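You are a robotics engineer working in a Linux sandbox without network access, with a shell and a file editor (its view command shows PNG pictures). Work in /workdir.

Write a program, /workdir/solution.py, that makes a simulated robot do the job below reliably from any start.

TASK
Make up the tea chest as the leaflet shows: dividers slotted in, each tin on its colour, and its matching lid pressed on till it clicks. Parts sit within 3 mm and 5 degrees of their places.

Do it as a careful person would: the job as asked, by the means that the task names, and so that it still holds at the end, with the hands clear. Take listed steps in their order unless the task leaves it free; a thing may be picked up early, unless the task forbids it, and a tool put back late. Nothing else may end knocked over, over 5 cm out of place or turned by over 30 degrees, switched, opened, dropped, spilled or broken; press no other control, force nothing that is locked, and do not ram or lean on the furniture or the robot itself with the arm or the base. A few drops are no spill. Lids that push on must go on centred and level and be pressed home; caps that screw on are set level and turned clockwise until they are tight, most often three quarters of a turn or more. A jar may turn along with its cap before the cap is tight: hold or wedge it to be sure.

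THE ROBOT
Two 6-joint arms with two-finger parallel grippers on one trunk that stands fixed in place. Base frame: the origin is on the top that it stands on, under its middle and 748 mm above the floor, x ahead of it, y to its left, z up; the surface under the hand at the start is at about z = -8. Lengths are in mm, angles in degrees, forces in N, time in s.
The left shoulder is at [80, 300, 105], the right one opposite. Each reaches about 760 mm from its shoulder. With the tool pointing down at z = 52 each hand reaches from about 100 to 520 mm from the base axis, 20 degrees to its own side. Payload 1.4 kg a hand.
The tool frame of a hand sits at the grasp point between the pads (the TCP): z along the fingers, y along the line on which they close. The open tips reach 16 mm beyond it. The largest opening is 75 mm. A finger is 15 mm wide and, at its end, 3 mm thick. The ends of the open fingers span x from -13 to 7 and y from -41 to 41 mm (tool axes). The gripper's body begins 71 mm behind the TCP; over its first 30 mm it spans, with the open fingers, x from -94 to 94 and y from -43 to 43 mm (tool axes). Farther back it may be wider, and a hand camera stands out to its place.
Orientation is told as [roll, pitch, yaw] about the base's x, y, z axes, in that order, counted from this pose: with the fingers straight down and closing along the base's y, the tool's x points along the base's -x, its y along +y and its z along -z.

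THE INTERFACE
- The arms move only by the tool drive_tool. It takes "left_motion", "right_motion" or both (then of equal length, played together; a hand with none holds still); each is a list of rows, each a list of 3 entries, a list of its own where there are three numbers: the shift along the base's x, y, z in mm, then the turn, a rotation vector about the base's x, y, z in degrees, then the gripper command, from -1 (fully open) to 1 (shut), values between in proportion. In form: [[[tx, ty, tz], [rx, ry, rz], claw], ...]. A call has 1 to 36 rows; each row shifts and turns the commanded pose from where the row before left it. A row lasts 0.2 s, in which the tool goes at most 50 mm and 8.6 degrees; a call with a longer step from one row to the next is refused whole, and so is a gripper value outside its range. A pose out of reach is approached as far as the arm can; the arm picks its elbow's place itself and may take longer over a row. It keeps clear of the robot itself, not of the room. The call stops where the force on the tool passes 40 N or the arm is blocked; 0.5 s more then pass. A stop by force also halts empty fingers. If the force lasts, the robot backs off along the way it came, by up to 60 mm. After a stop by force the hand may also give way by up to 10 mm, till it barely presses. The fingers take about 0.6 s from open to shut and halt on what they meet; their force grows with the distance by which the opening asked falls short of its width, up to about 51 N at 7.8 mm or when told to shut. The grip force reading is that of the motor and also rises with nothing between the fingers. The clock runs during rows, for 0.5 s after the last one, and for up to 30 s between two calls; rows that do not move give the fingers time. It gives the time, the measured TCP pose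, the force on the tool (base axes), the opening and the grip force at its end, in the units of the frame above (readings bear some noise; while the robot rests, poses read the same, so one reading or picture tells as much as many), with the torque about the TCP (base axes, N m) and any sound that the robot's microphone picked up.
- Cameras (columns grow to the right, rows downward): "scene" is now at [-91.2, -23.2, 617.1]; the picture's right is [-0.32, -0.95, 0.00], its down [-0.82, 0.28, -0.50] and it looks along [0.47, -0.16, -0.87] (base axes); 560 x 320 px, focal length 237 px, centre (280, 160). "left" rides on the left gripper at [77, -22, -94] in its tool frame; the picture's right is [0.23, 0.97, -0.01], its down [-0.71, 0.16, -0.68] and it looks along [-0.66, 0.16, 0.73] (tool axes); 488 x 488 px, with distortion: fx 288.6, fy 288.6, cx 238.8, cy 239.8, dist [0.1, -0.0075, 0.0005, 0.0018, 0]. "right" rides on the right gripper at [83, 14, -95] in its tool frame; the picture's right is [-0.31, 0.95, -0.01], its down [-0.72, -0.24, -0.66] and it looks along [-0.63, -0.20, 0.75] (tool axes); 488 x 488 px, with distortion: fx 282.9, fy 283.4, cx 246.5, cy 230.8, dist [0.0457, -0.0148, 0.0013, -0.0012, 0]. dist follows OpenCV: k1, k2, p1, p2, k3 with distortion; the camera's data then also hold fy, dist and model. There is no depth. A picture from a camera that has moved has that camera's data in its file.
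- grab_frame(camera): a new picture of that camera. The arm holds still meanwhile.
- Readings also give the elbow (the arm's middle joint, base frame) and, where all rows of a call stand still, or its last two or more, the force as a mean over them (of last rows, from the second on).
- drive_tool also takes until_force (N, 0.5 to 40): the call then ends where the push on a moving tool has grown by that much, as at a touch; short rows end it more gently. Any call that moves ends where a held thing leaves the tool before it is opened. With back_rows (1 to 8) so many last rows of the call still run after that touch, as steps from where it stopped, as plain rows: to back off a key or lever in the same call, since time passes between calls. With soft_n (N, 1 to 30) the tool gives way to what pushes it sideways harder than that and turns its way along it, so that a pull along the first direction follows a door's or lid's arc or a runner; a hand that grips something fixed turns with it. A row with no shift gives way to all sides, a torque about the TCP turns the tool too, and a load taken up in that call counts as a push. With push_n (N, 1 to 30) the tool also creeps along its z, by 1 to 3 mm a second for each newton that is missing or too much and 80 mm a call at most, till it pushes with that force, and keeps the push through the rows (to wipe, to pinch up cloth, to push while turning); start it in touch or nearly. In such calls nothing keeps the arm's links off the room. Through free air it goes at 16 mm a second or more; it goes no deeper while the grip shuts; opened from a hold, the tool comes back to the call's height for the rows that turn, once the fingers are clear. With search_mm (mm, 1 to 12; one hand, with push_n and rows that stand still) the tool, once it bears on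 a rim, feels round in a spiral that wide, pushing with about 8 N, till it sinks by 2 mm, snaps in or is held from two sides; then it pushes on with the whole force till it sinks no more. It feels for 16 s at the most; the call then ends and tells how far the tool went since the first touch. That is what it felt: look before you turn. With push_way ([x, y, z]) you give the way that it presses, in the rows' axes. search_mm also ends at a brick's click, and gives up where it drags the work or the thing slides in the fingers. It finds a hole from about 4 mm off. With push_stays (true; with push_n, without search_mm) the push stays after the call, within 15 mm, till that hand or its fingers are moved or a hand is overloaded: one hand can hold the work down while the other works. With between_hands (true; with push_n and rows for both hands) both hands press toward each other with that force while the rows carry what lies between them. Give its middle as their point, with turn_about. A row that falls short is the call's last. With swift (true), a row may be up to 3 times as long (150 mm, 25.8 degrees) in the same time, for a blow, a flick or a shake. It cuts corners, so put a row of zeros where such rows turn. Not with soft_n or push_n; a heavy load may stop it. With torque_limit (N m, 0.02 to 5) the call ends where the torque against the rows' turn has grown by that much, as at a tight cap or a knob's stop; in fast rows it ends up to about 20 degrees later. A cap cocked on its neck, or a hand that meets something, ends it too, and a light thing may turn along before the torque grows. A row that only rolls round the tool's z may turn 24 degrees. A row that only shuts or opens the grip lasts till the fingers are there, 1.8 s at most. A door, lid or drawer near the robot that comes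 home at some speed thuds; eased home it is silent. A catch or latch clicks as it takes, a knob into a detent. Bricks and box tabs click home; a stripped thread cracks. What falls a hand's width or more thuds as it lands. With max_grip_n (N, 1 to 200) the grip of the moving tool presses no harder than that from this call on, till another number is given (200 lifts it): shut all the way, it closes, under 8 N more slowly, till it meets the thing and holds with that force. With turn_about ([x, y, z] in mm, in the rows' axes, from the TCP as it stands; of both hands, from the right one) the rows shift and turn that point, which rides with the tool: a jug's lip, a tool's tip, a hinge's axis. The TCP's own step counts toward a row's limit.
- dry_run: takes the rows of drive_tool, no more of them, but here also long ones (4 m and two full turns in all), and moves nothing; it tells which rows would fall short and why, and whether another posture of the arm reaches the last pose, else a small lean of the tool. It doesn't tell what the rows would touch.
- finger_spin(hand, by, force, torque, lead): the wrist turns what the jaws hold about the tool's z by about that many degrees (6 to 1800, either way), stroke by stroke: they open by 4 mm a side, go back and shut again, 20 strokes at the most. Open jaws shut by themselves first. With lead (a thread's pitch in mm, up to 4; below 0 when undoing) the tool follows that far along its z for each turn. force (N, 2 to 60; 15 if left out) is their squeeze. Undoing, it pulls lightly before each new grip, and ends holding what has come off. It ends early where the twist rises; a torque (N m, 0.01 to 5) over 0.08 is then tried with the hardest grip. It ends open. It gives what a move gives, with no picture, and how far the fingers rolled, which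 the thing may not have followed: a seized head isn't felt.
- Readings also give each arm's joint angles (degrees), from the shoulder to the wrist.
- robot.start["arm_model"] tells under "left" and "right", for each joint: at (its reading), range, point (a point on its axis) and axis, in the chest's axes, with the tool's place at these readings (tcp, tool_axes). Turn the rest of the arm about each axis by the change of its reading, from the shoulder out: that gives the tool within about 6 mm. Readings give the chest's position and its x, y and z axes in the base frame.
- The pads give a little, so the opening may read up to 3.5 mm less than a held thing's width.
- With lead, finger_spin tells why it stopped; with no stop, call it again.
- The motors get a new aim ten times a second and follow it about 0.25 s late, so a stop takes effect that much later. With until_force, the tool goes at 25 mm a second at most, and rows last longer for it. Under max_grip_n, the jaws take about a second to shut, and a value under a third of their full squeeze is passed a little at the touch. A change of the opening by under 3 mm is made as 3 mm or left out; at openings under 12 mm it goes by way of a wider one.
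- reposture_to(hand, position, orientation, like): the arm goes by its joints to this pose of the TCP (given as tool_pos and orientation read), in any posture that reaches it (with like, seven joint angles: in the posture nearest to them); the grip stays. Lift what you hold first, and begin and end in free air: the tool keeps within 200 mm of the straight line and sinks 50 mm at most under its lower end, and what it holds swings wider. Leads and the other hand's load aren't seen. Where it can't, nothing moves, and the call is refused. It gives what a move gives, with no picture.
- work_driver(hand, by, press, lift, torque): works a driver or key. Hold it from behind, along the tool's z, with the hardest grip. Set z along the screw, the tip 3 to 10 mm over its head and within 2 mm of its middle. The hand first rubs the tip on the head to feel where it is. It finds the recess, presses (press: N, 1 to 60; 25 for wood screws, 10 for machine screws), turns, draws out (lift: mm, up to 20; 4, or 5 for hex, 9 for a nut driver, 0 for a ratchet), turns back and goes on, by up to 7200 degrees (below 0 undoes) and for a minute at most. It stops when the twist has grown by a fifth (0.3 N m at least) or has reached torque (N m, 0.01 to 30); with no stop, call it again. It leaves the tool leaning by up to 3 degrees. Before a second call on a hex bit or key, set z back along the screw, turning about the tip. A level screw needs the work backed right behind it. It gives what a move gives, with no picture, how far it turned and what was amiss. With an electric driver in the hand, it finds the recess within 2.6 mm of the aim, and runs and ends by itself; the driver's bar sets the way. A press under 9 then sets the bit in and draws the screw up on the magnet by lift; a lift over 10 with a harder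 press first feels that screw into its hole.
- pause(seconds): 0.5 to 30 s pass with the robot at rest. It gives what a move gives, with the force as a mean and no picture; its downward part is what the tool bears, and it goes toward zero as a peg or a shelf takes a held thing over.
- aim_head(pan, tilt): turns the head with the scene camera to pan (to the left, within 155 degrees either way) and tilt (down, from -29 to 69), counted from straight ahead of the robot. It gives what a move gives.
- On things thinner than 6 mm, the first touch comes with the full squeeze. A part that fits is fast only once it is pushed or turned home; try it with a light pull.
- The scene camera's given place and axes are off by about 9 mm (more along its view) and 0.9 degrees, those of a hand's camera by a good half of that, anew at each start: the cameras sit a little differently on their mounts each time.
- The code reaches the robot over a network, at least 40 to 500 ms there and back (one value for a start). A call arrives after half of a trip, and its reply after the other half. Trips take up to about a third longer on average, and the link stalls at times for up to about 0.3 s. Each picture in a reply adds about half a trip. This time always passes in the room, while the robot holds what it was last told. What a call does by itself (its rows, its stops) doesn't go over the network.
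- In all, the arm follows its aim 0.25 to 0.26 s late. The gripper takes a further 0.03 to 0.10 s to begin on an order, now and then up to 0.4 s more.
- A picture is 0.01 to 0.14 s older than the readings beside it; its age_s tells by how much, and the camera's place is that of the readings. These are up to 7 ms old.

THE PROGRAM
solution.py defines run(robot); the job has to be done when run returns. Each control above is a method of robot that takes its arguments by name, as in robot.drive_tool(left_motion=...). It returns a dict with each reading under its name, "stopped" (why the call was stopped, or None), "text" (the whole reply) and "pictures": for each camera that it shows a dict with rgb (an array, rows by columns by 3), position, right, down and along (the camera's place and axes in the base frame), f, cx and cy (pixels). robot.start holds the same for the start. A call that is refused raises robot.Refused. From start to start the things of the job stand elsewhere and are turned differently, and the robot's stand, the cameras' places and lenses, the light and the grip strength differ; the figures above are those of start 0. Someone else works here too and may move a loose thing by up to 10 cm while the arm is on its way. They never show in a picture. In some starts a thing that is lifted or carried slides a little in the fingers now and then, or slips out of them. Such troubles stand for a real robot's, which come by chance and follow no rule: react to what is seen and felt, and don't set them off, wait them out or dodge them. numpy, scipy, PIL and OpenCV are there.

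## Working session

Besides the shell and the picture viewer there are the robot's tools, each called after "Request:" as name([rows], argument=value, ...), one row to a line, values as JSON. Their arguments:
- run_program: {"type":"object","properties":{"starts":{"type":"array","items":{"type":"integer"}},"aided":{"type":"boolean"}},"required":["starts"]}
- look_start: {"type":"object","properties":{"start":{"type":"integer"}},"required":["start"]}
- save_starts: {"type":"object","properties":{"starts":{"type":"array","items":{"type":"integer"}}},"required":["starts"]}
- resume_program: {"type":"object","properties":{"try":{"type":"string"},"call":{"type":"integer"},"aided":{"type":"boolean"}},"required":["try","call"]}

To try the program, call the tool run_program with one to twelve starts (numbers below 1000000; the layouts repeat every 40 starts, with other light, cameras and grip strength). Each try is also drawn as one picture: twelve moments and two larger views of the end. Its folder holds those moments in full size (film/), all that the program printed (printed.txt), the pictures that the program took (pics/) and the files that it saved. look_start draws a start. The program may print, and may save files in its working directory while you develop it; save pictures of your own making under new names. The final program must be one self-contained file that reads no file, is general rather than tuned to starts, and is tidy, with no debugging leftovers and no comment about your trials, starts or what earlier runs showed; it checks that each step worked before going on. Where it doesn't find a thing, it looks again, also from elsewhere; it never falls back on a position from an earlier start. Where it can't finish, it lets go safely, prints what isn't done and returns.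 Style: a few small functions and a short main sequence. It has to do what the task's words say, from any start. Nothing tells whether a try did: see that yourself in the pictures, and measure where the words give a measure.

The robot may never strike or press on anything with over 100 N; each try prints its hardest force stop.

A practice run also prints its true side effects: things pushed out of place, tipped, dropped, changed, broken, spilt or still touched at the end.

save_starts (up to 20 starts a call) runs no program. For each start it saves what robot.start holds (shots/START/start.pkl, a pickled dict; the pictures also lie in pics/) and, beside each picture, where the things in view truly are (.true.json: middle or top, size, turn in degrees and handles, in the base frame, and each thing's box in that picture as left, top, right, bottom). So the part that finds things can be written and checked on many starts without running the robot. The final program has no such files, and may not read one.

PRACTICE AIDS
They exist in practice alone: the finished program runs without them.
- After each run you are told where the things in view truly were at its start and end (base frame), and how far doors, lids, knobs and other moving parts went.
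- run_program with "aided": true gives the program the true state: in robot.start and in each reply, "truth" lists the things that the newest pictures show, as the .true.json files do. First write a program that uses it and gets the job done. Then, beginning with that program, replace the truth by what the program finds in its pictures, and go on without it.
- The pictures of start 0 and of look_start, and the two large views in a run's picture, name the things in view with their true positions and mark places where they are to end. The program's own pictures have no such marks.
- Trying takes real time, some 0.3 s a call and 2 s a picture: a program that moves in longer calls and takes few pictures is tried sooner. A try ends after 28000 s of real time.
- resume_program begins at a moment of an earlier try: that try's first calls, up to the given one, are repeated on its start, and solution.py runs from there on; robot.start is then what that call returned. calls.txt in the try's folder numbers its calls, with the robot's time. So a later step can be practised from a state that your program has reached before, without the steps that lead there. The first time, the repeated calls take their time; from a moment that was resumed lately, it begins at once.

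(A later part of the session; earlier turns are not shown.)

```bash
cd /workdir/src; cat s4_find.py s5_arm.py
```

```text
from s3_parts import *  #DEV


# ---------------------------------------------------------------- finding things

COLOURS = ["red", "orange", "yellow", "green", "blue", "purple", "white", "black"]
HUES, WOOD_HUE = np.array([3, 28, 49, 119, -145, -75]) * DEGREE, 39 * DEGREE


def find_chest(view):
    """Searches the head camera's picture for the pale floor within dark walls, then fits the chest's edges."""
    solids = SHAPES["chest"][0]
    floor = lattice([-5, 15, 48], np.linspace(-100, 100, 15), [0])
    groups = [(floor, 1.0)] + [(oblong(INNER_X + out, INNER_Y + out, z, 12.0)[:, :3], light) for out, z, light in
                               ((3.5, 32, 0.1), (0, 18, 0.0), (7, 16, 0.0), (18, -5, 0.5), (45, -5, 0.6))]
    pattern = np.vstack([np.c_[points, np.full(len(points), light)] for points, light in groups])
    pattern = pattern[~hidden(np.array([-490.0, 0, 610]), pattern[:, :3], solids, -0.1)]
    places, yaws = lattice(np.arange(250, 600, 7), np.arange(-420, 421, 7), [10]), np.arange(-50, 51, 5) * DEGREE
    brightness, matches = cv2.GaussianBlur(view.lab[..., 0], (0, 0), 1.0), []
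    for yaw in yaws:
        seen = sample(brightness, view.project(places[:, None] + pattern[:, :3] @ rz(yaw).T))
        matches.append(unit(seen - seen.mean(1, keepdims=True)) @ unit(pattern[:, 3] - pattern[:, 3].mean()))
    best_yaw, best_place = np.unravel_index(np.argmax(matches), np.shape(matches))
    chest = Thing("chest", frame(places[best_place], rz(yaws[best_yaw])))
    along_view = np.r_[25 * unit(chest.middle - view.eye), 0, 0, 0]
    return chest.fitted(view, np.c_[doubt_of(4, np.array([0.7, 0.7, 2])), along_view])


def board_margin(local):
    """How far points in the chest's frame lie inside the edge of the board."""
    return (BOARD_HALF - np.abs(local[..., :2] - [BOARD_X, 0])).min(-1)


def on_ground(chest, local):
    return chest.at(np.concatenate([local[..., :2], np.where(board_margin(local) > 0, BOARD, TABLE)[..., None]], -1))


def board_grey(view, chest):
    """The colour in which this camera renders the grey board."""
    points = chest.at(lattice(np.arange(-195, 95, 10), np.r_[-350:-130:10, 135:350:10], [BOARD]))
    return np.median(sample(view.rgb, view.project(points[view.shows(points)])), 0)


def tint(view, rgb):
    """Chroma, as a complex number, and brightness of colours in this view, both relative to the board."""
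    red, green, blue = np.moveaxis(np.log((rgb / view.grey + 0.08) / 1.08), -1, 0)
    return red - (green + blue) / 2 + 0.866j * (green - blue), (red + green + blue) / 3


def tin_band(tin, eye, heights):
    """Points on the side of the tin that faces the eye: a row for each height."""
    local = tin.local(eye)
    around = rz(np.arctan2(local[1], local[0]) + np.linspace(-1, 1, 9))[..., 0] * TIN_RADIUS
    return tin.at(around + np.multiply.outer(heights, UP)[:, None])


def colour_misfits(view, points, grey_level):
    """How badly the points match each of COLOURS; a label may cover part of them."""
    chroma, brightness = tint(view, sample(view.rgb, view.project(points)))
    strongest = np.abs(chroma).argsort()[len(chroma) * 7 // 10:]
    chroma, brightness = chroma[strongest].mean(), np.percentile(brightness, 30)
    pale = (0.27 - abs(chroma)) / 0.08
    coloured = np.abs(np.angle(chroma * np.exp(-1j * HUES))) / (12 * DEGREE) * min(1.0, abs(chroma) / 0.4) + max(pale, 0)
    plain = np.logaddexp(0, np.array([-1, 1]) * (brightness - grey_level) / 0.15) + max(-pale, 0)
    return np.minimum(np.r_[coloured, plain], 6.0)


def read_colour(view, thing, screens=()):
    if thing.kind == "tin":
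        points = tin_band(thing, view.eye, np.array([4, 8, 16, 24, 32, 39, 43])).reshape(-1, 3)
    else:
        points = thing.at(lattice(*[np.linspace(-11, 11, 4)] * 2, [LID_HEIGHT * (thing.local(view.eye)[2] > 0)]))
    points = points[view.shows(points) & ~hidden(view.eye, points, screens)]
    if thing.kind in ROUND and len(points) > 5:
        thing.misfits = colour_misfits(view, points, -0.9 if thing.kind == "tin" else 0.1)


def flipped(thing):
    return thing.posed(thing.pose @ frame(thing.height * UP, rx(np.pi)))


def right_way_round(view, tin):
    """Of the two ways in which a tin may lie, the one that has the same paint at its foot and below its neck."""
    def mismatch(guess):
        bands = tin_band(guess, view.eye, np.array([3, 6, TIN_BODY - 6, TIN_BODY - 3]))
        lab = sample(view.lab, view.project(bands))
        return length(lab[:2] - lab[2:]).mean()
    return min((tin, flipped(tin)), key=mismatch)


def stencil(kind):
    """Outline samples of a part about its middle, as seen from the side of +x, +y and +z."""
    top = HEIGHT[kind] / 2
    if kind in ROUND:
        radius = ROUND[kind][0]
        foot = ring(-top * UP, radius, 20)
        edges = [ring(top * UP, radius - 1.5 * (kind == "tin"), 20), foot[foot[:, 0] > 0]]
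        return np.vstack(edges + [line((0, y, -top), (0, y, top), 7.0) for y in (radius, -radius)])
    end, half = DIVIDER_HALF[kind], DIVIDER_THICK / 2
    edges = [line((-end, -s * half, s * top), (end, -s * half, s * top), end / 6.5) for s in (1, -1)]
    return np.vstack(edges + [line((s * end, -s * half, -top), (s * end, -s * half, top), 6.0) for s in (1, -1)])


def ways_to_rest(kind):
    """The heights that the middle of a loose part may have, each with the axes that go with it."""
    count = {"lid": 10, "tin": 14, "short": 24, "long": 48}[kind]
    yaws = rz(np.arange(count) * np.pi / count)
    return [(HEIGHT[kind] / 2, yaws[:1] if kind in ROUND else yaws), (Thing(kind, None).width / 2, yaws @ rx(np.pi / 2))]


class Finder:
    """Searches one picture for parts."""

    def __init__(self, view):
        self.view = view
        lab = cv2.GaussianBlur(view.lab, (0, 0), 0.8)
        du, dv = (cv2.Sobel(lab, cv2.CV_32F, *order, scale=1 / 8) for order in ((1, 0), (0, 1)))
        tensor = cv2.GaussianBlur(np.dstack([(du * du).sum(2), (du * dv).sum(2), (dv * dv).sum(2)]), (0, 0), 1.3)
        self.contrast = np.dstack([tensor / (tensor[..., :1] + tensor[..., 2:] + 1.3 ** 2), view.usable])
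        self.busy = cv2.blur(self.contrast[..., 0] + self.contrast[..., 2], (75, 75))
        chroma, brightness = tint(view, cv2.GaussianBlur(view.rgb, (0, 0), 1.0))
        chroma = chroma * np.exp(-1j * WOOD_HUE)
        brown = np.abs(chroma.imag) < 0.04 + 0.22 * chroma.real
        self.wood = cv2.dilate(np.float32(brown & (chroma.real > 0.25)), np.ones((3, 3)))
        self.tea = np.float32(brown & (np.abs(chroma.real - 0.3) < 0.2) & (brightness < -0.2))

    def outline_scores(self, kind, places, axes):
        """How well the edges of a part with these axes match the picture if its middle is at each of the places."""
        edges, eye = STENCILS[kind], (self.view.eye - places) @ axes
        if kind in ROUND:
            facing = axes @ rz(np.arctan2(eye[:, 1], eye[:, 0])) * np.c_[np.ones((len(eye), 2)), np.sign(eye[:, 2])][:, None]
        else:
            facing = axes * np.sign(eye)[:, None]
        pixels, ahead = (self.view.project(places[:, None] + Thing.scale * local @ facing.transpose(0, 2, 1))
                         for local in (edges[:, :3], edges[:, :3] + edges[:, 3:6]))
        u, v = np.moveaxis(unit(ahead - pixels), -1, 0)
        uu, uv, vv, usable = np.moveaxis(sample(self.contrast, pixels), -1, 0)
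        across = uu * v * v - 2 * uv * u * v + vv * u * u
        return ((1.5 * across - 0.5 * (uu + vv)) * usable + 0.3 * (1 - usable)).mean(1)

    def material(self, kind, places, axes):
        """The share of a divider that looks like wood, of a tin's mouth that looks like tea, or of a lid that doesn't."""
        if kind in DIVIDER_HALF:
            image, points = self.wood, lattice(np.linspace(-0.92, 0.92, 12) * DIVIDER_HALF[kind], [0], [-8, 12])
        elif kind == "tin" and axes[2, 2] > 0.7:
            image, points = self.tea, ring((TIN_HEIGHT / 2 - 2) * UP, 9, 6)[:, :3]
        elif kind == "lid":
            image, points = 1 - self.tea, ring(0 * UP, 9, 6)[:, :3]
        else:
            return np.ones(len(places))
        pixels = self.view.project(places[:, None] + Thing.scale * points @ axes.T)
        return np.maximum(sample(image, pixels), 0.7 * (1 - sample(self.view.usable, pixels))).mean(1)

    def guesses(self, kind, ground, count):
        """The best matches for one kind of part that rests on any of the ground points."""
        found = []
        for height, turns in ways_to_rest(kind):
            places = ground + height * Thing.scale * UP
            places = places[self.view.shows(places)]
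            places = places[sample(self.busy if kind in ROUND else self.wood, self.view.project(places)) > 0.08]
            for axes in turns:
                likely = places[self.material(kind, places, axes) > 0.7]
                if len(likely):
                    scores = self.outline_scores(kind, likely, axes)
                    found += [(score, place, axes) for score, place in zip(scores[scores > 0.5], likely[scores > 0.5])]
        kept = []
        for score, place, axes in sorted(found, key=lambda match: -match[0])[:600]:
            if not any(length(place - other.middle) < 22 and abs(axes[2, 2] - other.pose[2, 2]) < 0.5 for other in kept):
                kept.append(Thing(kind, frame(place - axes[:, 2] * HEIGHT[kind] * Thing.scale / 2, axes), score))
        return kept[:count]


STENCILS = {kind: stencil(kind) for kind in ("long", "short", "tin", "lid")}


def resting_fit(view, thing, shift, screens=(), may_lean=True):
    """Fits a part that rests on something level or, if that matches much better, leans on an edge."""
    lever = thing.pose[:3, 3] - thing.middle
    found = thing.fitted(view, doubt_of(np.array([shift, shift, 2.0]), np.array([0.5, 0.5, 4]), lever), screens, 2)
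    if may_lean and found.score < 0.78:
        leaning = thing.fitted(view, doubt_of(np.array([shift, shift, 3]), np.array([9, 9, 4]), lever), screens, 5)
        if leaning.score > found.score + 0.05:
            return leaning
    return found


def well_seen(view, thing):
    """Whether the thing lies within the picture and shows enough of its shape to be told from others."""
    way = unit(thing.local(view.eye) - HEIGHT[thing.kind] / 2 * UP)
    if thing.kind in ROUND:
        return view.shows(thing.cloud()).mean() > 0.9 and (abs(way[2]) < 0.97 if thing.kind == "tin" else abs(way[2]) > 0.45)
    ends = thing.at(lattice([-1.03, 1.03], [0], [0.2, 0.9]) * [DIVIDER_HALF[thing.kind], 0, DIVIDER_HEIGHT])
    return view.shows(thing.cloud()).mean() > 0.7 and view.shows(ends).all() and abs(way[1]) > 0.15


def fixtures(chest):
    """Solids for the leaflet, the arms' feet and the head's pole."""
    leaflet = chest.solids([(False, frame((116, 0, TABLE), ry(30 * DEGREE)) @ frame((10, 0, 160)), np.array([10, 222, 160]))])
    feet = [solid for y in (300, -300) for solid in (block((14, y - 110, -30), (98, y + 110, 20)), drum(52, -30, 150, 60, y))]
    return leaflet + feet + [drum(52, -30, 25), drum(32, -30, 600, -8)]
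from s4_find import *  #DEV


# ---------------------------------------------------------------- driving an arm

FRICTION = np.array([0.6, 1.55, 1.1, 1.0, 1.0, 0.9]) * DEGREE
STIFFNESS = np.array([80, 80, 80, 10, 10, 10]) * 1000.0


class Arm:
    """One arm. Its joints are given as they truly stand; bias and base tell how its readings differ from that.

    Friction holds a joint till its aim leads it by some angle. The leads that steady moves need and the kicks that
    short pulses need, one for each way, are learnt as the arm moves."""

    def __init__(self, robot, hand):
        self.robot, self.hand = robot, hand
        self.bias, self.base = np.zeros(6), np.eye(4)
        self.mount = undo(read_pose(robot.start, hand)) @ View(robot.start["pictures"][hand]).pose
        self.grey = np.full(3, 0.5)
        self.leads, self.kicks = np.array([-FRICTION, FRICTION]), np.array([FRICTION, FRICTION]) * 1.4
        self.claw, self.held, self.clicked = -1.0, None, False
        self.read(robot.start)
        self.aim = self.motors

    def read(self, reply):
        self.reply, self.opening, self.motors = reply, reply[self.hand + "_opening"], read_joints(reply, self.hand)
        self.clicked |= "click" in reply["text"]

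    @property
    def q(self):
        return self.motors + self.bias

    @property
    def tool(self):
        return self.tool_at(self.q)

    @property
    def slack(self):
        """The aim at which no joint pulls against its friction."""
        return self.motors + self.leads.mean(0)

    def tool_at(self, q):
        return self.base @ forward(self.hand, q)[0]

    def joints_for(self, tool):
        return inverse(self.hand, undo(self.base) @ tool)

    def wake(self):
        """Makes the commanded pose known, since rows only tell its changes."""
        reply = self.robot.pause(seconds=0.5)
        self.aim = read_joints(reply, self.hand)
        position, orientation, joints = (reply[self.hand + name] for name in ("_tool_pos", "_orientation", "_joint angles"))
        try:
            self.read(self.robot.reposture_to(hand=self.hand, position=position, orientation=orientation, like=joints))
        except self.robot.Refused:
            self.read(reply)

    def send(self, aims):
        """Commands the motors to the aims, one row each unless the step is too long for that."""
        aims = np.clip(aims, JOINT_LOW + DEGREE, JOINT_HIGH - DEGREE)
        poses, rows = forward(self.hand, np.vstack([self.aim, aims]))[0], []
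        for step in map(offset, poses, poses[1:]):
            count = int(max(length(step[:3]) / 48, length(step[3:]) / (8.3 * DEGREE))) + 1
            rows += [[(step[:3] / count).tolist(), (step[3:] / count / DEGREE).tolist(), self.claw]] * count
        self.aim = aims[-1]
        for first in range(0, len(rows), 36):
            self.read(self.robot.drive_tool(**{self.hand + "_motion": rows[first:first + 36]}))
            if self.reply["stopped"] or "out of reach" in self.reply["text"]:
                reason = self.reply["stopped"] or "a pose was out of reach"
                self.wake()
                raise Setback(reason)

    def follow(self, path, learn=0.7):
        """Moves along the joint path, each joint led against its friction, and leaves the joints slack at its end."""
        path = np.clip(np.vstack([self.q, path]) - self.bias, JOINT_LOW + 2.5 * DEGREE, JOINT_HIGH - 2.5 * DEGREE)
        ways = np.sign(np.diff(path, axis=0)) * (np.ptp(path, axis=0) > 0.12 * DEGREE)
        aims = path[1:] + self.leads.mean(0) + ways * np.ptp(self.leads, axis=0) / 2
        self.send([*aims, aims[-1], aims[-1], path[-1] + self.leads.mean(0)])
        missed = np.clip(path[-1] - self.motors, -0.5 * DEGREE, 0.5 * DEGREE)
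        self.leads = np.clip(self.leads + learn * missed * [ways[-1] < 0, ways[-1] > 0],
                             [-2 * FRICTION, -0.2 * FRICTION], [0.2 * FRICTION, 2 * FRICTION])

    def glide(self, waypoints, step=22.0, learn=0.5):
        """Moves through the joint waypoints with a soft start and end; step is the mean length of a row."""
        knots = np.vstack([self.q, waypoints])
        marks = np.r_[0, np.cumsum(length(np.diff(knots, axis=0) * [400, 300, 200, 160, 200, 130]) + 1e-6)]
        shares = np.linspace(0, np.pi, int(marks[-1] / step + np.sqrt(marks[-1]) / 4) + 2)[1:]
        path = [np.interp((1 - np.cos(shares)) / 2 * marks[-1], marks, joint) for joint in knots.T]
        self.follow(np.transpose(path), learn)

    def slide(self, tool, learn=0.6):
        """Moves the tool slowly along a straight line."""
        start, twist = self.tool, offset(self.tool, tool)
        self.glide([self.joints_for(nudged(start, share * twist)) for share in (0.25, 0.5, 0.75, 1.0)], 9.0, learn)

    def sink(self, depth):
        """Lowers the tool by the shoulder alone, so that friction keeps the other joints exactly where they are."""
        self.glide(self.q - np.eye(6)[1] * depth / jacobian(self.hand, self.q, self.tool[:3, 3])[2, 1], 3.0, 0.0)

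    def pulse(self, turns):
        """Turns joints by fractions of a degree: a short kick moves them less than a steady lead would."""
        before, slack, ways = self.motors, self.slack, np.array([turns < 0, turns > 0])
        self.send([slack + np.sign(turns) * (self.kicks * ways).sum(0) + turns * [2, 1.2, 1.2, 1.7, 1.9, 1.9], slack + turns])
        short = (turns - self.motors + before) * np.sign(turns)
        self.kicks = np.clip(self.kicks + 0.9 * short * ways, 0.5 * FRICTION, 2.6 * FRICTION)

    def settle(self, tool, across=0.8, height=2.0, yaw=1.0, point=np.zeros(3)):
        """Brings a point of the tool to its place in the given pose, to within so many mm and degrees."""
        joints, ways = [1, 3, 4, 5], [0, 1, 2, 5]
        for attempt in range(14):
            here = self.tool @ frame(point)
            twist = offset(here, tool @ frame(point))
            if attempt < 3 and (length(twist[:3]) > 4.5 or length(twist[3:5]) > 1.2 * DEGREE):
                self.slide(tool)
                continue
            turns = np.linalg.solve(jacobian(self.hand, self.q, here[:3, 3])[np.ix_(ways, joints)], twist[ways])
            turns *= np.abs(turns) > [height / 400, across / 260, across / 190, yaw * DEGREE]
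            if not turns.any():
                return
            self.pulse(np.clip(turns, -DEGREE, DEGREE) @ np.eye(6)[joints])

    def press(self, force, point):
        """Bears straight down on what lies under this point of the tool, then eases off."""
        lever = jacobian(self.hand, self.q, move(self.tool, point))
        load = -force * lever[2] / STIFFNESS
        sinking = np.linalg.solve(lever, [0, 0, -5, 0, 0, 0])
        load += sinking + np.clip(sinking * 10, -FRICTION, FRICTION)
        self.send(self.slack + np.outer(np.r_[np.linspace(0, 1, int(force / 4) + 3)[1:], 1, 1], load))
        self.send(np.linspace(self.aim, self.slack, 4)[1:])

    def set_jaws(self, opening):
        self.claw = float(np.clip(1 - 2 * opening / 76, -1, 1))
        self.send([self.aim] * 2)

    def look(self, past_fingers=True):
        view = View(self.robot.grab_frame(camera=self.hand)["pictures"][self.hand])
        view.pose, view.grey = self.tool @ self.mount, self.grey
        if past_fingers:
            view.mask_own_hand(self.tool, self.opening)
        return view

    def would_show(self, cameras, points, reach, steepness, margin=4):
        """For each camera pose, which of the points would show beside the fingers, near and from steeply enough above."""
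        view = View(self.robot.start["pictures"][self.hand])
        view.pose = np.eye(4)
        view.mask_own_hand(undo(self.mount), self.opening)
        view.usable = cv2.erode(view.usable, np.ones((2 * margin + 1,) * 2), borderValue=0)
        ways = points - cameras[:, None, :3, 3]
        return view.shows(ways @ cameras[:, :3, :3]) & (length(ways) < reach) & (unit(ways)[..., 2] < -steepness)

    def measure_mount(self, view):
        """Where the camera sits on the hand, by the open fingers in its picture, and how well they matched."""
        doubt = doubt_of(7, 0.3, self.tool[:3, 3] - view.eye)
        found, share = fit(view, lambda pose: carried(pose, finger_edges(self.opening)), self.tool, doubt, 8)
        return undo(found) @ view.pose, share


def joint_margin(q):
    return np.minimum(q - JOINT_LOW, JOINT_HIGH - q).min(-1)


def ball_gap(tools, balls, solids, far):
    """The least gap between the solids and balls that ride on the tool, for each of its poses."""
    centres = balls[:, :3] @ np.swapaxes(tools[..., :3, :3], -1, -2) + tools[..., None, :3, 3]
    return np.minimum((distance(centres, solids, far + balls[:, 3].max()) - balls[:, 3]).min(-1), far)


def body_gap(arm, q, opening, solids, far=30.0):
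    """The least gap that the arm, short of its fingers, keeps from the solids and its camera from its upper arm."""
    (centres, radii), tools = link_balls(arm.hand, q), arm.tool_at(q)
    links = (distance(centres[..., 4:, :], solids, far + radii.max()) - radii[4:]).min(-1)
    own = (length(centres[..., :7, :] - (tools @ arm.mount)[..., None, :3, 3]) - radii[:7]).min(-1) - 20
    return np.minimum(np.minimum(links, own), ball_gap(tools, hand_balls(opening, arm.mount[:3, 3]), solids, far))


def arm_gap(arm, q, solids, far=30.0):
    """The least gap between the solids and the whole arm with what it holds."""
    balls = finger_balls(arm.opening)
    if arm.held:
        balls = np.vstack([balls, np.pad(arm.held.cloud()[::2], ((0, 0), (0, 1)))])
    return np.minimum(ball_gap(arm.tool_at(q), balls, solids, far), body_gap(arm, q, arm.opening, solids, far))
```

```bash
cd /workdir/src; cat s6_room.py s7_plan.py
```

```text
from s5_arm import *  #DEV


# ---------------------------------------------------------------- the workplace

class Seat:
    """A place in the chest, and the part that fills it once it is in."""

    def __init__(self, kind, position, yaw=0.0, colour=None, below=None):
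        self.kind, self.position, self.yaw, self.colour, self.below = kind, position, yaw, colour, below
        self.name = f"{COLOURS[colour]} {kind}" if kind in ROUND else f"{kind} divider"
        self.thing = None

    def goal(self, chest):
        return Thing(self.kind, frame(chest.at(self.position), chest.pose[:3, :3] @ rz(self.yaw)))


def leaflet_steps(colours):
    """The seats in the leaflet's order: dividers, then tins, then lids, the back row before the front row."""
    dividers = [Seat("long", (0, 0, 0), np.pi / 2)] + [Seat("short", (0, y, 0)) for y in (-PITCH, 0, PITCH)]
    tins = [Seat("tin", (*cell, 0), colour=colour) for cell, colour in zip(CELLS, colours)]
    return dividers + tins + [Seat("lid", (*tin.position[:2], LID_SEAT), colour=tin.colour, below=tin) for tin in tins]


class Bench:
    """The two arms and what is known of the things before them."""

    def __init__(self, robot):
        self.arms = [Arm(robot, hand) for hand in SIDE]
        self.busy, self.loose, self.seats = None, [], []
        Thing.scale = 1.0
        view = View(robot.start["pictures"]["scene"])
        self.chest = find_chest(view)
        ray = self.chest.pose[:3, 3] - view.eye
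        Thing.scale = (10.0 - view.eye[2]) / ray[2]
        self.chest.pose = frame(view.eye + Thing.scale * ray, rz(rotvec(self.chest.pose[:3, :3])[2]))

    def parts(self, but=None):
        return [thing for thing in self.loose + [seat.thing for seat in self.seats] if thing and thing is not but]

    def obstacles(self, but=None):
        board = np.array([[BOARD_X - BOARD_HALF[0], -BOARD_HALF[1], -99], [BOARD_X + BOARD_HALF[0], BOARD_HALF[1], BOARD]])
        racks = [block((x - 10, y - 9, BOARD), (x + 10, y + 9, BOARD + 13)) for x, y in RACK_FEET]
        ground = self.chest.solids([block((-900, -900, -99), (900, 900, TABLE)), block(*board)])
        return ground, self.chest.solids(racks) + fixtures(self.chest) + solids_of([self.chest] + self.parts(but))

    def skyline(self):
        """Solids that hold everything that may stand on the table."""
        return fixtures(self.chest) + self.chest.solids([block((-900, -900, -99), (900, 900, 62))])

    def travel(self, arm, goal):
        """Takes the arm to the goal joints through free air."""
        def hoisted(q, rise, pull):
            tool = arm.tool_at(q)
            inward = unit((arm_base(arm.hand) - tool[:3, 3]) * [1, 1, 0])
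            lifted = frame(max(self.chest.pose[2, 3] + rise - tool[2, 3], 0) * UP + pull * inward) @ tool
            return np.clip(arm.joints_for(lifted), JOINT_LOW + 5 * DEGREE, JOINT_HIGH - 5 * DEGREE)
        routes, gaps = [], []
        for pull, rise in itertools.product((0, 50, -60, 110), (105, 140, 170, 200)):
            routes.append([hoisted(q, rise, pull) for q in (arm.q, goal)])
            gaps.append(arm_gap(arm, np.linspace(*routes[-1], 16), self.skyline()).min())
            if gaps[-1] > 18:
                break
        arm.glide(routes[int(np.argmax(gaps))] + [goal], 20.0 if arm.held else 30.0)

    def park(self, arm):
        swing = rz(SIDE[arm.hand] * 60 * DEGREE)
        self.travel(arm, arm.joints_for(frame(arm_base(arm.hand) + swing @ [210, 0, 45], swing @ DOWN)))

    def use(self, arm):
        """Gives this arm the room over the table."""
        if arm is not self.busy:
            other = self.arms[1 - self.arms.index(arm)]
            if other is not self.busy:
                other.wake()
            self.park(other)
            arm.wake()
            self.busy = arm

    def outlooks(self, arm):
        """Joints with which the hand is safely over the table, and the poses that its camera then has."""
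        low, high = np.array([[-110, -35, 20, 130, -45, -105], [110, 60, 140, 195, 45, 105]]) * DEGREE
        q = RANDOM.uniform(low, high, (40000, 6))
        q[:, 3] -= q[:, 1] + q[:, 2]
        x, y, z = self.chest.local(arm.tool_at(q)[:, :3, 3]).T
        q = q[(joint_margin(q) > 7 * DEGREE) & (np.abs(x + 100) < 280) & (np.abs(y) < 520) & (z > 110) & (z < 210)]
        q = q[arm_gap(arm, q, self.skyline(), 45.0) > 35]
        return q, arm.tool_at(q) @ arm.mount

    def sight_chest(self, view, shift=2.0, degrees=0.35, screens=(), rounds=3):
        doubt = doubt_of(shift, degrees, self.chest.pose[:3, 3] - view.eye)
        return self.chest.fitted(view, doubt, solids_of(self.parts()) + list(screens), rounds)


# ---------------------------------------------------------------- calibrating

def chest_outlooks(bench, arm, count=7):
    """Postures, as unlike each other as may be, in which the hand's camera sees the chest."""
    q, cameras = bench.outlooks(arm)
    shown = arm.would_show(cameras, bench.chest.at(lattice([-55, 0, 55], np.linspace(-115, 115, 7), [10])), 400, 0.5).mean(1)
    q = q[shown >= min(0.85, np.sort(shown)[-25])]
    chosen = [q[length(q - q.mean(0)).argmax()]]
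    while len(chosen) < count:
        chosen.append(q[length((q[:, None] - chosen) * [2, 1.5, 1, 1, 1, 0.7]).min(1).argmax()])
    return sorted(chosen, key=lambda joints: joints[5])


def adjust(bench, sightings):
    """The least-squares fit of the chest's pose, the kit's scale and the arms' errors to sightings of the chest."""
    per_arm = np.r_[np.array([0.5, 0.5, 0.7, 2.5, 1.5, 2, 0.5, 0.5, 0.5]) * DEGREE, 1.5, 1.5, 1.5, 0.3 * DEGREE, 0.3 * DEGREE]
    spread = np.r_[30, 30, 30, 3 * DEGREE, 0.04, per_arm, per_arm]
    chest, scale, mounts = bench.chest.pose, Thing.scale, [arm.mount for arm in bench.arms]

    def misfit(state):
        values = state * spread
        bench.chest.pose, Thing.scale = nudged(chest, np.r_[values[:3], 0, 0, values[3]]), scale + values[4]
        for arm, mount, own in zip(bench.arms, mounts, values[5:].reshape(2, -1)):
            arm.bias, arm.mount = own[:6], frame(axes=turn(own[6:9])) @ mount
            arm.base = nudged(frame(arm_base(arm.hand)), np.r_[own[9:], 0]) @ frame(-arm_base(arm.hand))
        errors = [offset(bench.chest.pose, arm.tool_at(motors + arm.bias) @ arm.mount @ frame(place * Thing.scale, axes))
                  for arm, motors, place, axes in sightings]
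        return np.r_[state, np.ravel(errors / np.repeat([0.7, 0.2 * DEGREE], 3))]
    return misfit(least_squares(misfit, np.zeros(len(spread)), loss="soft_l1", f_scale=2.0, max_nfev=25).x)


def calibrate(bench):
    """Looks at the chest in several postures of each arm; works out the arms' errors, the kit's size and its colours."""
    shots = []
    for arm in bench.arms:
        bench.use(arm)
        mounts = []
        for q in chest_outlooks(bench, arm):
            bench.travel(arm, q)
            view = arm.look(past_fingers=False)
            mounts.append(arm.measure_mount(view))
            shots.append((arm, arm.motors, view))
        best = max(share for _, share in mounts)
        arm.mount = nudged(arm.mount, np.median([offset(arm.mount, mount) for mount, share in mounts if share > best - 0.1], 0))
    for shift, degrees in ((9, 2), (3, 0.7)):
        sightings, seen = [], []
        for arm, motors, view in shots:
            view.pose = arm.tool_at(motors + arm.bias) @ arm.mount
            view.mask_own_hand(arm.tool_at(motors + arm.bias), arm.opening)
            chest = bench.sight_chest(view, shift, degrees, rounds=8)
            if chest.score > 0.68:
                pose = undo(view.pose) @ chest.pose
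                sightings.append((arm, motors, pose[:3, 3] / Thing.scale, pose[:3, :3]))
                seen.append((arm, view, chest))
        if min(sum(arm is which for which, _, _ in seen) for arm in bench.arms) < 2:
            raise Setback("the chest was not found")
        adjust(bench, sightings)
    for arm in bench.arms:
        arm.grey = np.median([board_grey(view, chest) for which, view, chest in seen if which is arm], 0)
    bench.seats = leaflet_steps(dot_colours(seen))


def dot_colours(seen):
    """The colour that is marked on the floor of each cell."""
    misfits = np.zeros((len(DOTS), len(COLOURS)))
    for (arm, view, chest), (cell, dot) in itertools.product(seen, enumerate(DOTS)):
        view.grey, points = arm.grey, chest.at(ring(dot, 7.0, 12)[:, :3])
        if (view.shows(points) & ~hidden(view.eye, points + UP, chest.solids())).all():
            misfits[cell] += colour_misfits(view, points, -0.3)
    return linear_sum_assignment(misfits)[1]


# ---------------------------------------------------------------- taking stock

def stock(bench):
    """The loose part for each empty seat, as far as it has been found."""
    seats = [seat for seat in bench.seats if not seat.thing]
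    misfits = np.full((len(seats), len(bench.loose) + len(seats)), 2.5)
    for (row, seat), (column, thing) in itertools.product(enumerate(seats), enumerate(bench.loose)):
        wrong = thing.misfits[seat.colour] if seat.kind in ROUND else length(thing.middle - bench.chest.at(seat.position)) ** 2 / 4e5
        misfits[row, column] = wrong + 1 - thing.score if thing.kind == seat.kind else 9.0
    return {seats[row]: bench.loose[column] for row, column in zip(*linear_sum_assignment(misfits)) if column < len(bench.loose)}


def rank(thing):
    """Which of two readings of the same pixels wins: a part that explains more of them has a start."""
    return thing.score + {"long": 0.25, "short": 0.1, "tin": 0.2, "lid": 0.0}[thing.kind] - 0.12 * (lean(thing.pose) > 1)


def refit(bench, view, thing, shift=3.0):
    """The loose thing where this picture shows it."""
    screens = solids_of([bench.chest] + [other for other in bench.parts() if length(other.middle - thing.middle) > 30])
    may_lean = abs(board_margin(bench.chest.local(thing.middle))) < 30 or abs(np.sin(2 * lean(thing.pose))) > 0.1
    if thing.kind == "tin" and lean(thing.pose) > 1:
        thing = right_way_round(view, thing)
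    found = resting_fit(view, thing, shift, screens, may_lean)
    read_colour(view, found, screens)
    return found


def scan(bench, arm):
    """Takes a picture and brings the list of loose parts up to date. Gives the parts that it shows only in part."""
    view, chest = arm.look(), bench.chest
    view.mask_solids(fixtures(chest) + chest.solids([block((-62, -119, BOARD), (62, 119, RIM))])
                     + solids_of(seat.thing for seat in bench.seats if seat.thing))
    ground = on_ground(chest, lattice(np.arange(-440, 290, 4), np.arange(-610, 611, 4)))
    ground = ground[(length(ground - view.eye) < 460) & (unit(ground - view.eye)[:, 2] < -0.45)]
    finder, kinds = Finder(view), {seat.kind for seat in bench.seats if not seat.thing}
    guesses = [guess for kind in sorted(kinds) for guess in finder.guesses(kind, ground, 16 if kind in ROUND else 6)]
    checked = [old for old in bench.loose if well_seen(view, old) and length(ground - old.middle).min() < 32
               and hidden(view.eye, old.cloud(), solids_of(bench.parts(old))).mean() < 0.1]
    bench.loose = [old for old in bench.loose if old not in checked]
    claimed, glimpses = np.zeros(view.usable.shape, bool), []
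    for guess in sorted(guesses + checked, key=rank, reverse=True):
        area = view.hull(guess.cloud()) > 0
        rivals = [old for old in bench.loose if hidden(view.eye, guess.cloud() - 15 * unit(view.eye - guess.middle), old.solids(), 2.0).mean() > 0.45]
        if not area.any() or claimed[area].mean() > 0.45 or any(rank(old) > rank(guess) for old in rivals):
            continue
        if not well_seen(view, guess):
            glimpses += [guess] * int(guess.score > 0.58)
            continue
        found = refit(bench, view, guess)
        if found.score > 0.5 and found.score + guess.score > 1.17:
            claimed |= area
            bench.loose = [old for old in bench.loose if old not in rivals
                           and (distance(old.cloud(), found.solids()) < 3).mean() < 0.3] + [found]
    return glimpses


def take_stock(bench, around, reach, looks):
    """Looks over the table, first within reach of a point, till a part is known for every empty seat."""
    ground = on_ground(bench.chest, lattice(np.arange(-410, 270, 30), np.arange(-570, 571, 30))) + 15 * UP
    ground = ground[distance(ground, fixtures(bench.chest) + bench.chest.solids([block((-62, -119, -9), (300, 119, 50))])) > 10]
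    interest, outlooks, glimpses = 1 / (1 + length((bench.chest.local(ground) - bench.chest.local(around))[:, :2] / reach) ** 6), {}, []
    for _ in range(looks):
        if len(stock(bench)) == sum(not seat.thing for seat in bench.seats):
            return
        choices = []
        for arm in bench.arms:
            if arm not in outlooks:
                arm.set_jaws(12.0)
                q, cameras = bench.outlooks(arm)
                outlooks[arm] = q, cameras, arm.would_show(cameras, ground, 420, 0.6, 25)
            q, cameras, shown = outlooks[arm]
            gain = shown @ interest * (1.0 if arm is bench.busy else 0.5)
            for glimpse in glimpses[:2]:
                gain *= 1 + arm.would_show(cameras, glimpse.cloud()[::6], 400, 0.55, 10).all(1)
            choices.append((gain.max(), arm, q[gain.argmax()], shown[gain.argmax()]))
        _, arm, q, shown = max(choices, key=lambda choice: choice[0])
        bench.use(arm)
        bench.travel(arm, q)
        glimpses = scan(bench, arm)
        interest[shown] *= 0.15
from s6_room import *  #DEV


# ---------------------------------------------------------------- choosing grips

PAD = np.array([-1.0, 0.0, 9.0])
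TIP_HEIGHT = {"long": 21.0, "short": 21.0, "tin": 40.0, "lid": 1.2}
TILTS = np.array([-55, -45, -35, -25, -15, -7, 0, 6, 12, 17, 22, 27, 32, 38, 45, 52, 58]) * DEGREE
GRIP_PLACES = {"long": (0, 28.5, -28.5), "short": (-22, 32), "tin": (0,), "lid": (0,)}
REGRIP_COST, NO_WAY = 2.5, 1e3


def grips(kind):
    """Tool poses in the part's frame, tilted more or less about the line on which the fingers close."""
    depths = 7 * np.cos(TILTS) + np.maximum(7.3 * np.sin(TILTS), -3.9 * np.sin(TILTS))
    return np.array([frame(Thing.scale * np.array([place, 0, TIP_HEIGHT[kind]]) + depth * UP, ry(-tilt) @ DOWN) @ frame(-PAD)
                     for place in GRIP_PLACES[kind] for tilt, depth in zip(TILTS, depths)])


def spins(kind, count=24):
    """The turns about its own z that leave a part as it is."""
    count = count if kind in ROUND else 2
    return frame(axes=rz(np.arange(count) * 2 * np.pi / count))


def backed_off(tools, way):
    """The tool drawn back, halfway between straight up and along its fingers."""
    return frame(way * unit(UP - tools[..., :3, 2])) @ tools


def pose_costs(arm, tools, width, obstacles):
    """How awkward it is to take up or set down a thing this wide with the tool in each of the poses."""
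    ground, solids = obstacles
    q = arm.joints_for(np.array([tools, raised(tools, 22), raised(tools, 60), backed_off(tools, 50)]))
    margin = joint_margin(q - arm.bias).min(0) / DEGREE
    slant = np.arccos(np.clip(-tools[..., 2, 2], -1, 1)) / DEGREE
    costs, possible = np.full(margin.shape, NO_WAY), (margin > 3) & (slant < 64)
    if possible.any():
        q, fingers = q[:, possible], finger_balls(width + 9)
        beside = ball_gap(arm.tool_at(q), fingers, solids, 8.0).min(0)
        below = ball_gap(tools[possible], fingers, ground, 8.0)
        body = body_gap(arm, q, width + 9, ground + solids).min(0)
        costs[possible] = ((slant[possible] / 24) ** 2 + (6 / margin[possible]) ** 2 + (15 * DEGREE / q[0, :, 2]) ** 2
                           + ((8 - beside) / 7) ** 4 + (np.maximum(22 - body, 0) / 13) ** 3 + 0.1 * q[0, :, 5] ** 2
                           + NO_WAY * ((beside < -3) | (below < -3.5) | (body < 1)))
    return costs


def grip_costs(bench, thing, obstacles):
    """For each arm and each grip, the cost at the best spin of the thing."""
    tools = thing.pose @ spins(thing.kind) @ grips(thing.kind)[:, None]
    return np.array([pose_costs(arm, tools, thing.width, obstacles).min(1) for arm in bench.arms])


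def best_spin(arm, thing, grip, obstacles):
    """The tool's pose in the thing's frame for this grip, spun the handiest way."""
    options = spins(thing.kind, 72) @ grip
    costs = pose_costs(arm, thing.pose @ options, thing.width, obstacles)
    if costs.min() >= NO_WAY:
        raise Setback("there is no room for the hand")
    return options[costs.argmin()]


def free_spots(bench, kind, solids, count=8):
    """Level places with room for a part: first those that both arms reach well, then those handy for either."""
    local = lattice(np.arange(-330, 100, 12), np.arange(-520, 521, 12))
    room = DIVIDER_HALF.get(kind, 30.0)
    spots = on_ground(bench.chest, local[np.abs(board_margin(local)) > 34])
    gaps = distance(spots + 8 * UP, solids)
    spots, gaps = spots[gaps > min(room + 8, 42)], gaps[gaps > min(room + 8, 42)]
    reaches = np.array([length((spots - arm_base(hand))[:, :2]) for hand in SIDE])
    chosen = []
    for awkward in itertools.islice(itertools.cycle([reaches.max(0), np.abs(reaches[0] - 300), reaches.max(0), np.abs(reaches[1] - 300)]), count):
        taken = sum(1e3 * (length(spots - spot) < 60) for spot in chosen)
        chosen.append(spots[np.argmin(awkward - 2 * np.minimum(gaps, 70) + taken)])
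    return chosen


def stopovers(bench, thing, solids):
    """Batches of poses in which the thing could be set down for a new grip: standing, then on its side."""
    spots = free_spots(bench, thing.kind, solids)
    yaws = bench.chest.pose[:3, :3] @ rz(np.arange(8) * np.pi / 4)
    standing = [thing.posed(frame(spot, yaw)) for spot in spots for yaw in yaws[:1 if thing.kind in ROUND else 4]]
    yield [stop for stop in standing if distance(stop.cloud(), solids).min() > 8]
    if thing.kind in ROUND:
        yield [thing.posed(frame(spot + thing.width / 2 * UP, yaw @ rx(np.pi / 2)) @ frame(-thing.height / 2 * UP))
               for spot in spots[:4] for yaw in yaws]


def plan(bench, thing, seat):
    """The first leg of the cheapest way to the seat: the arm, the grip, and the stopover if one is needed."""
    obstacles = bench.obstacles(thing)
    places = [seat.goal(bench.chest), thing]
    costs = [grip_costs(bench, place, obstacles) for place in places]
    costs[0] *= 1.5
    for batch in itertools.chain([[]], stopovers(bench, thing, obstacles[1])):
        places += batch
        costs += [grip_costs(bench, place, obstacles) for place in batch]
        legs = np.array(costs)[:, None] + np.array(costs) + REGRIP_COST
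        onward = np.r_[0.0, np.full(len(places) - 1, np.inf)]
        for _ in range(3):
            onward = np.minimum(onward, (legs.min((2, 3)) + onward).min(1))
        if onward[1] < min(costs[0].min() + costs[1].min() + REGRIP_COST * (2 + 2 * bool(batch)), NO_WAY):
            break
    if onward[1] >= NO_WAY:
        raise Setback("no grip leads to the seat")
    onward[1] = np.inf
    stop, arm, grip = np.unravel_index(np.argmin(legs[1] + onward[:, None, None]), legs[1].shape)
    return bench.arms[arm], grips(thing.kind)[grip], places[stop] if stop else None
```

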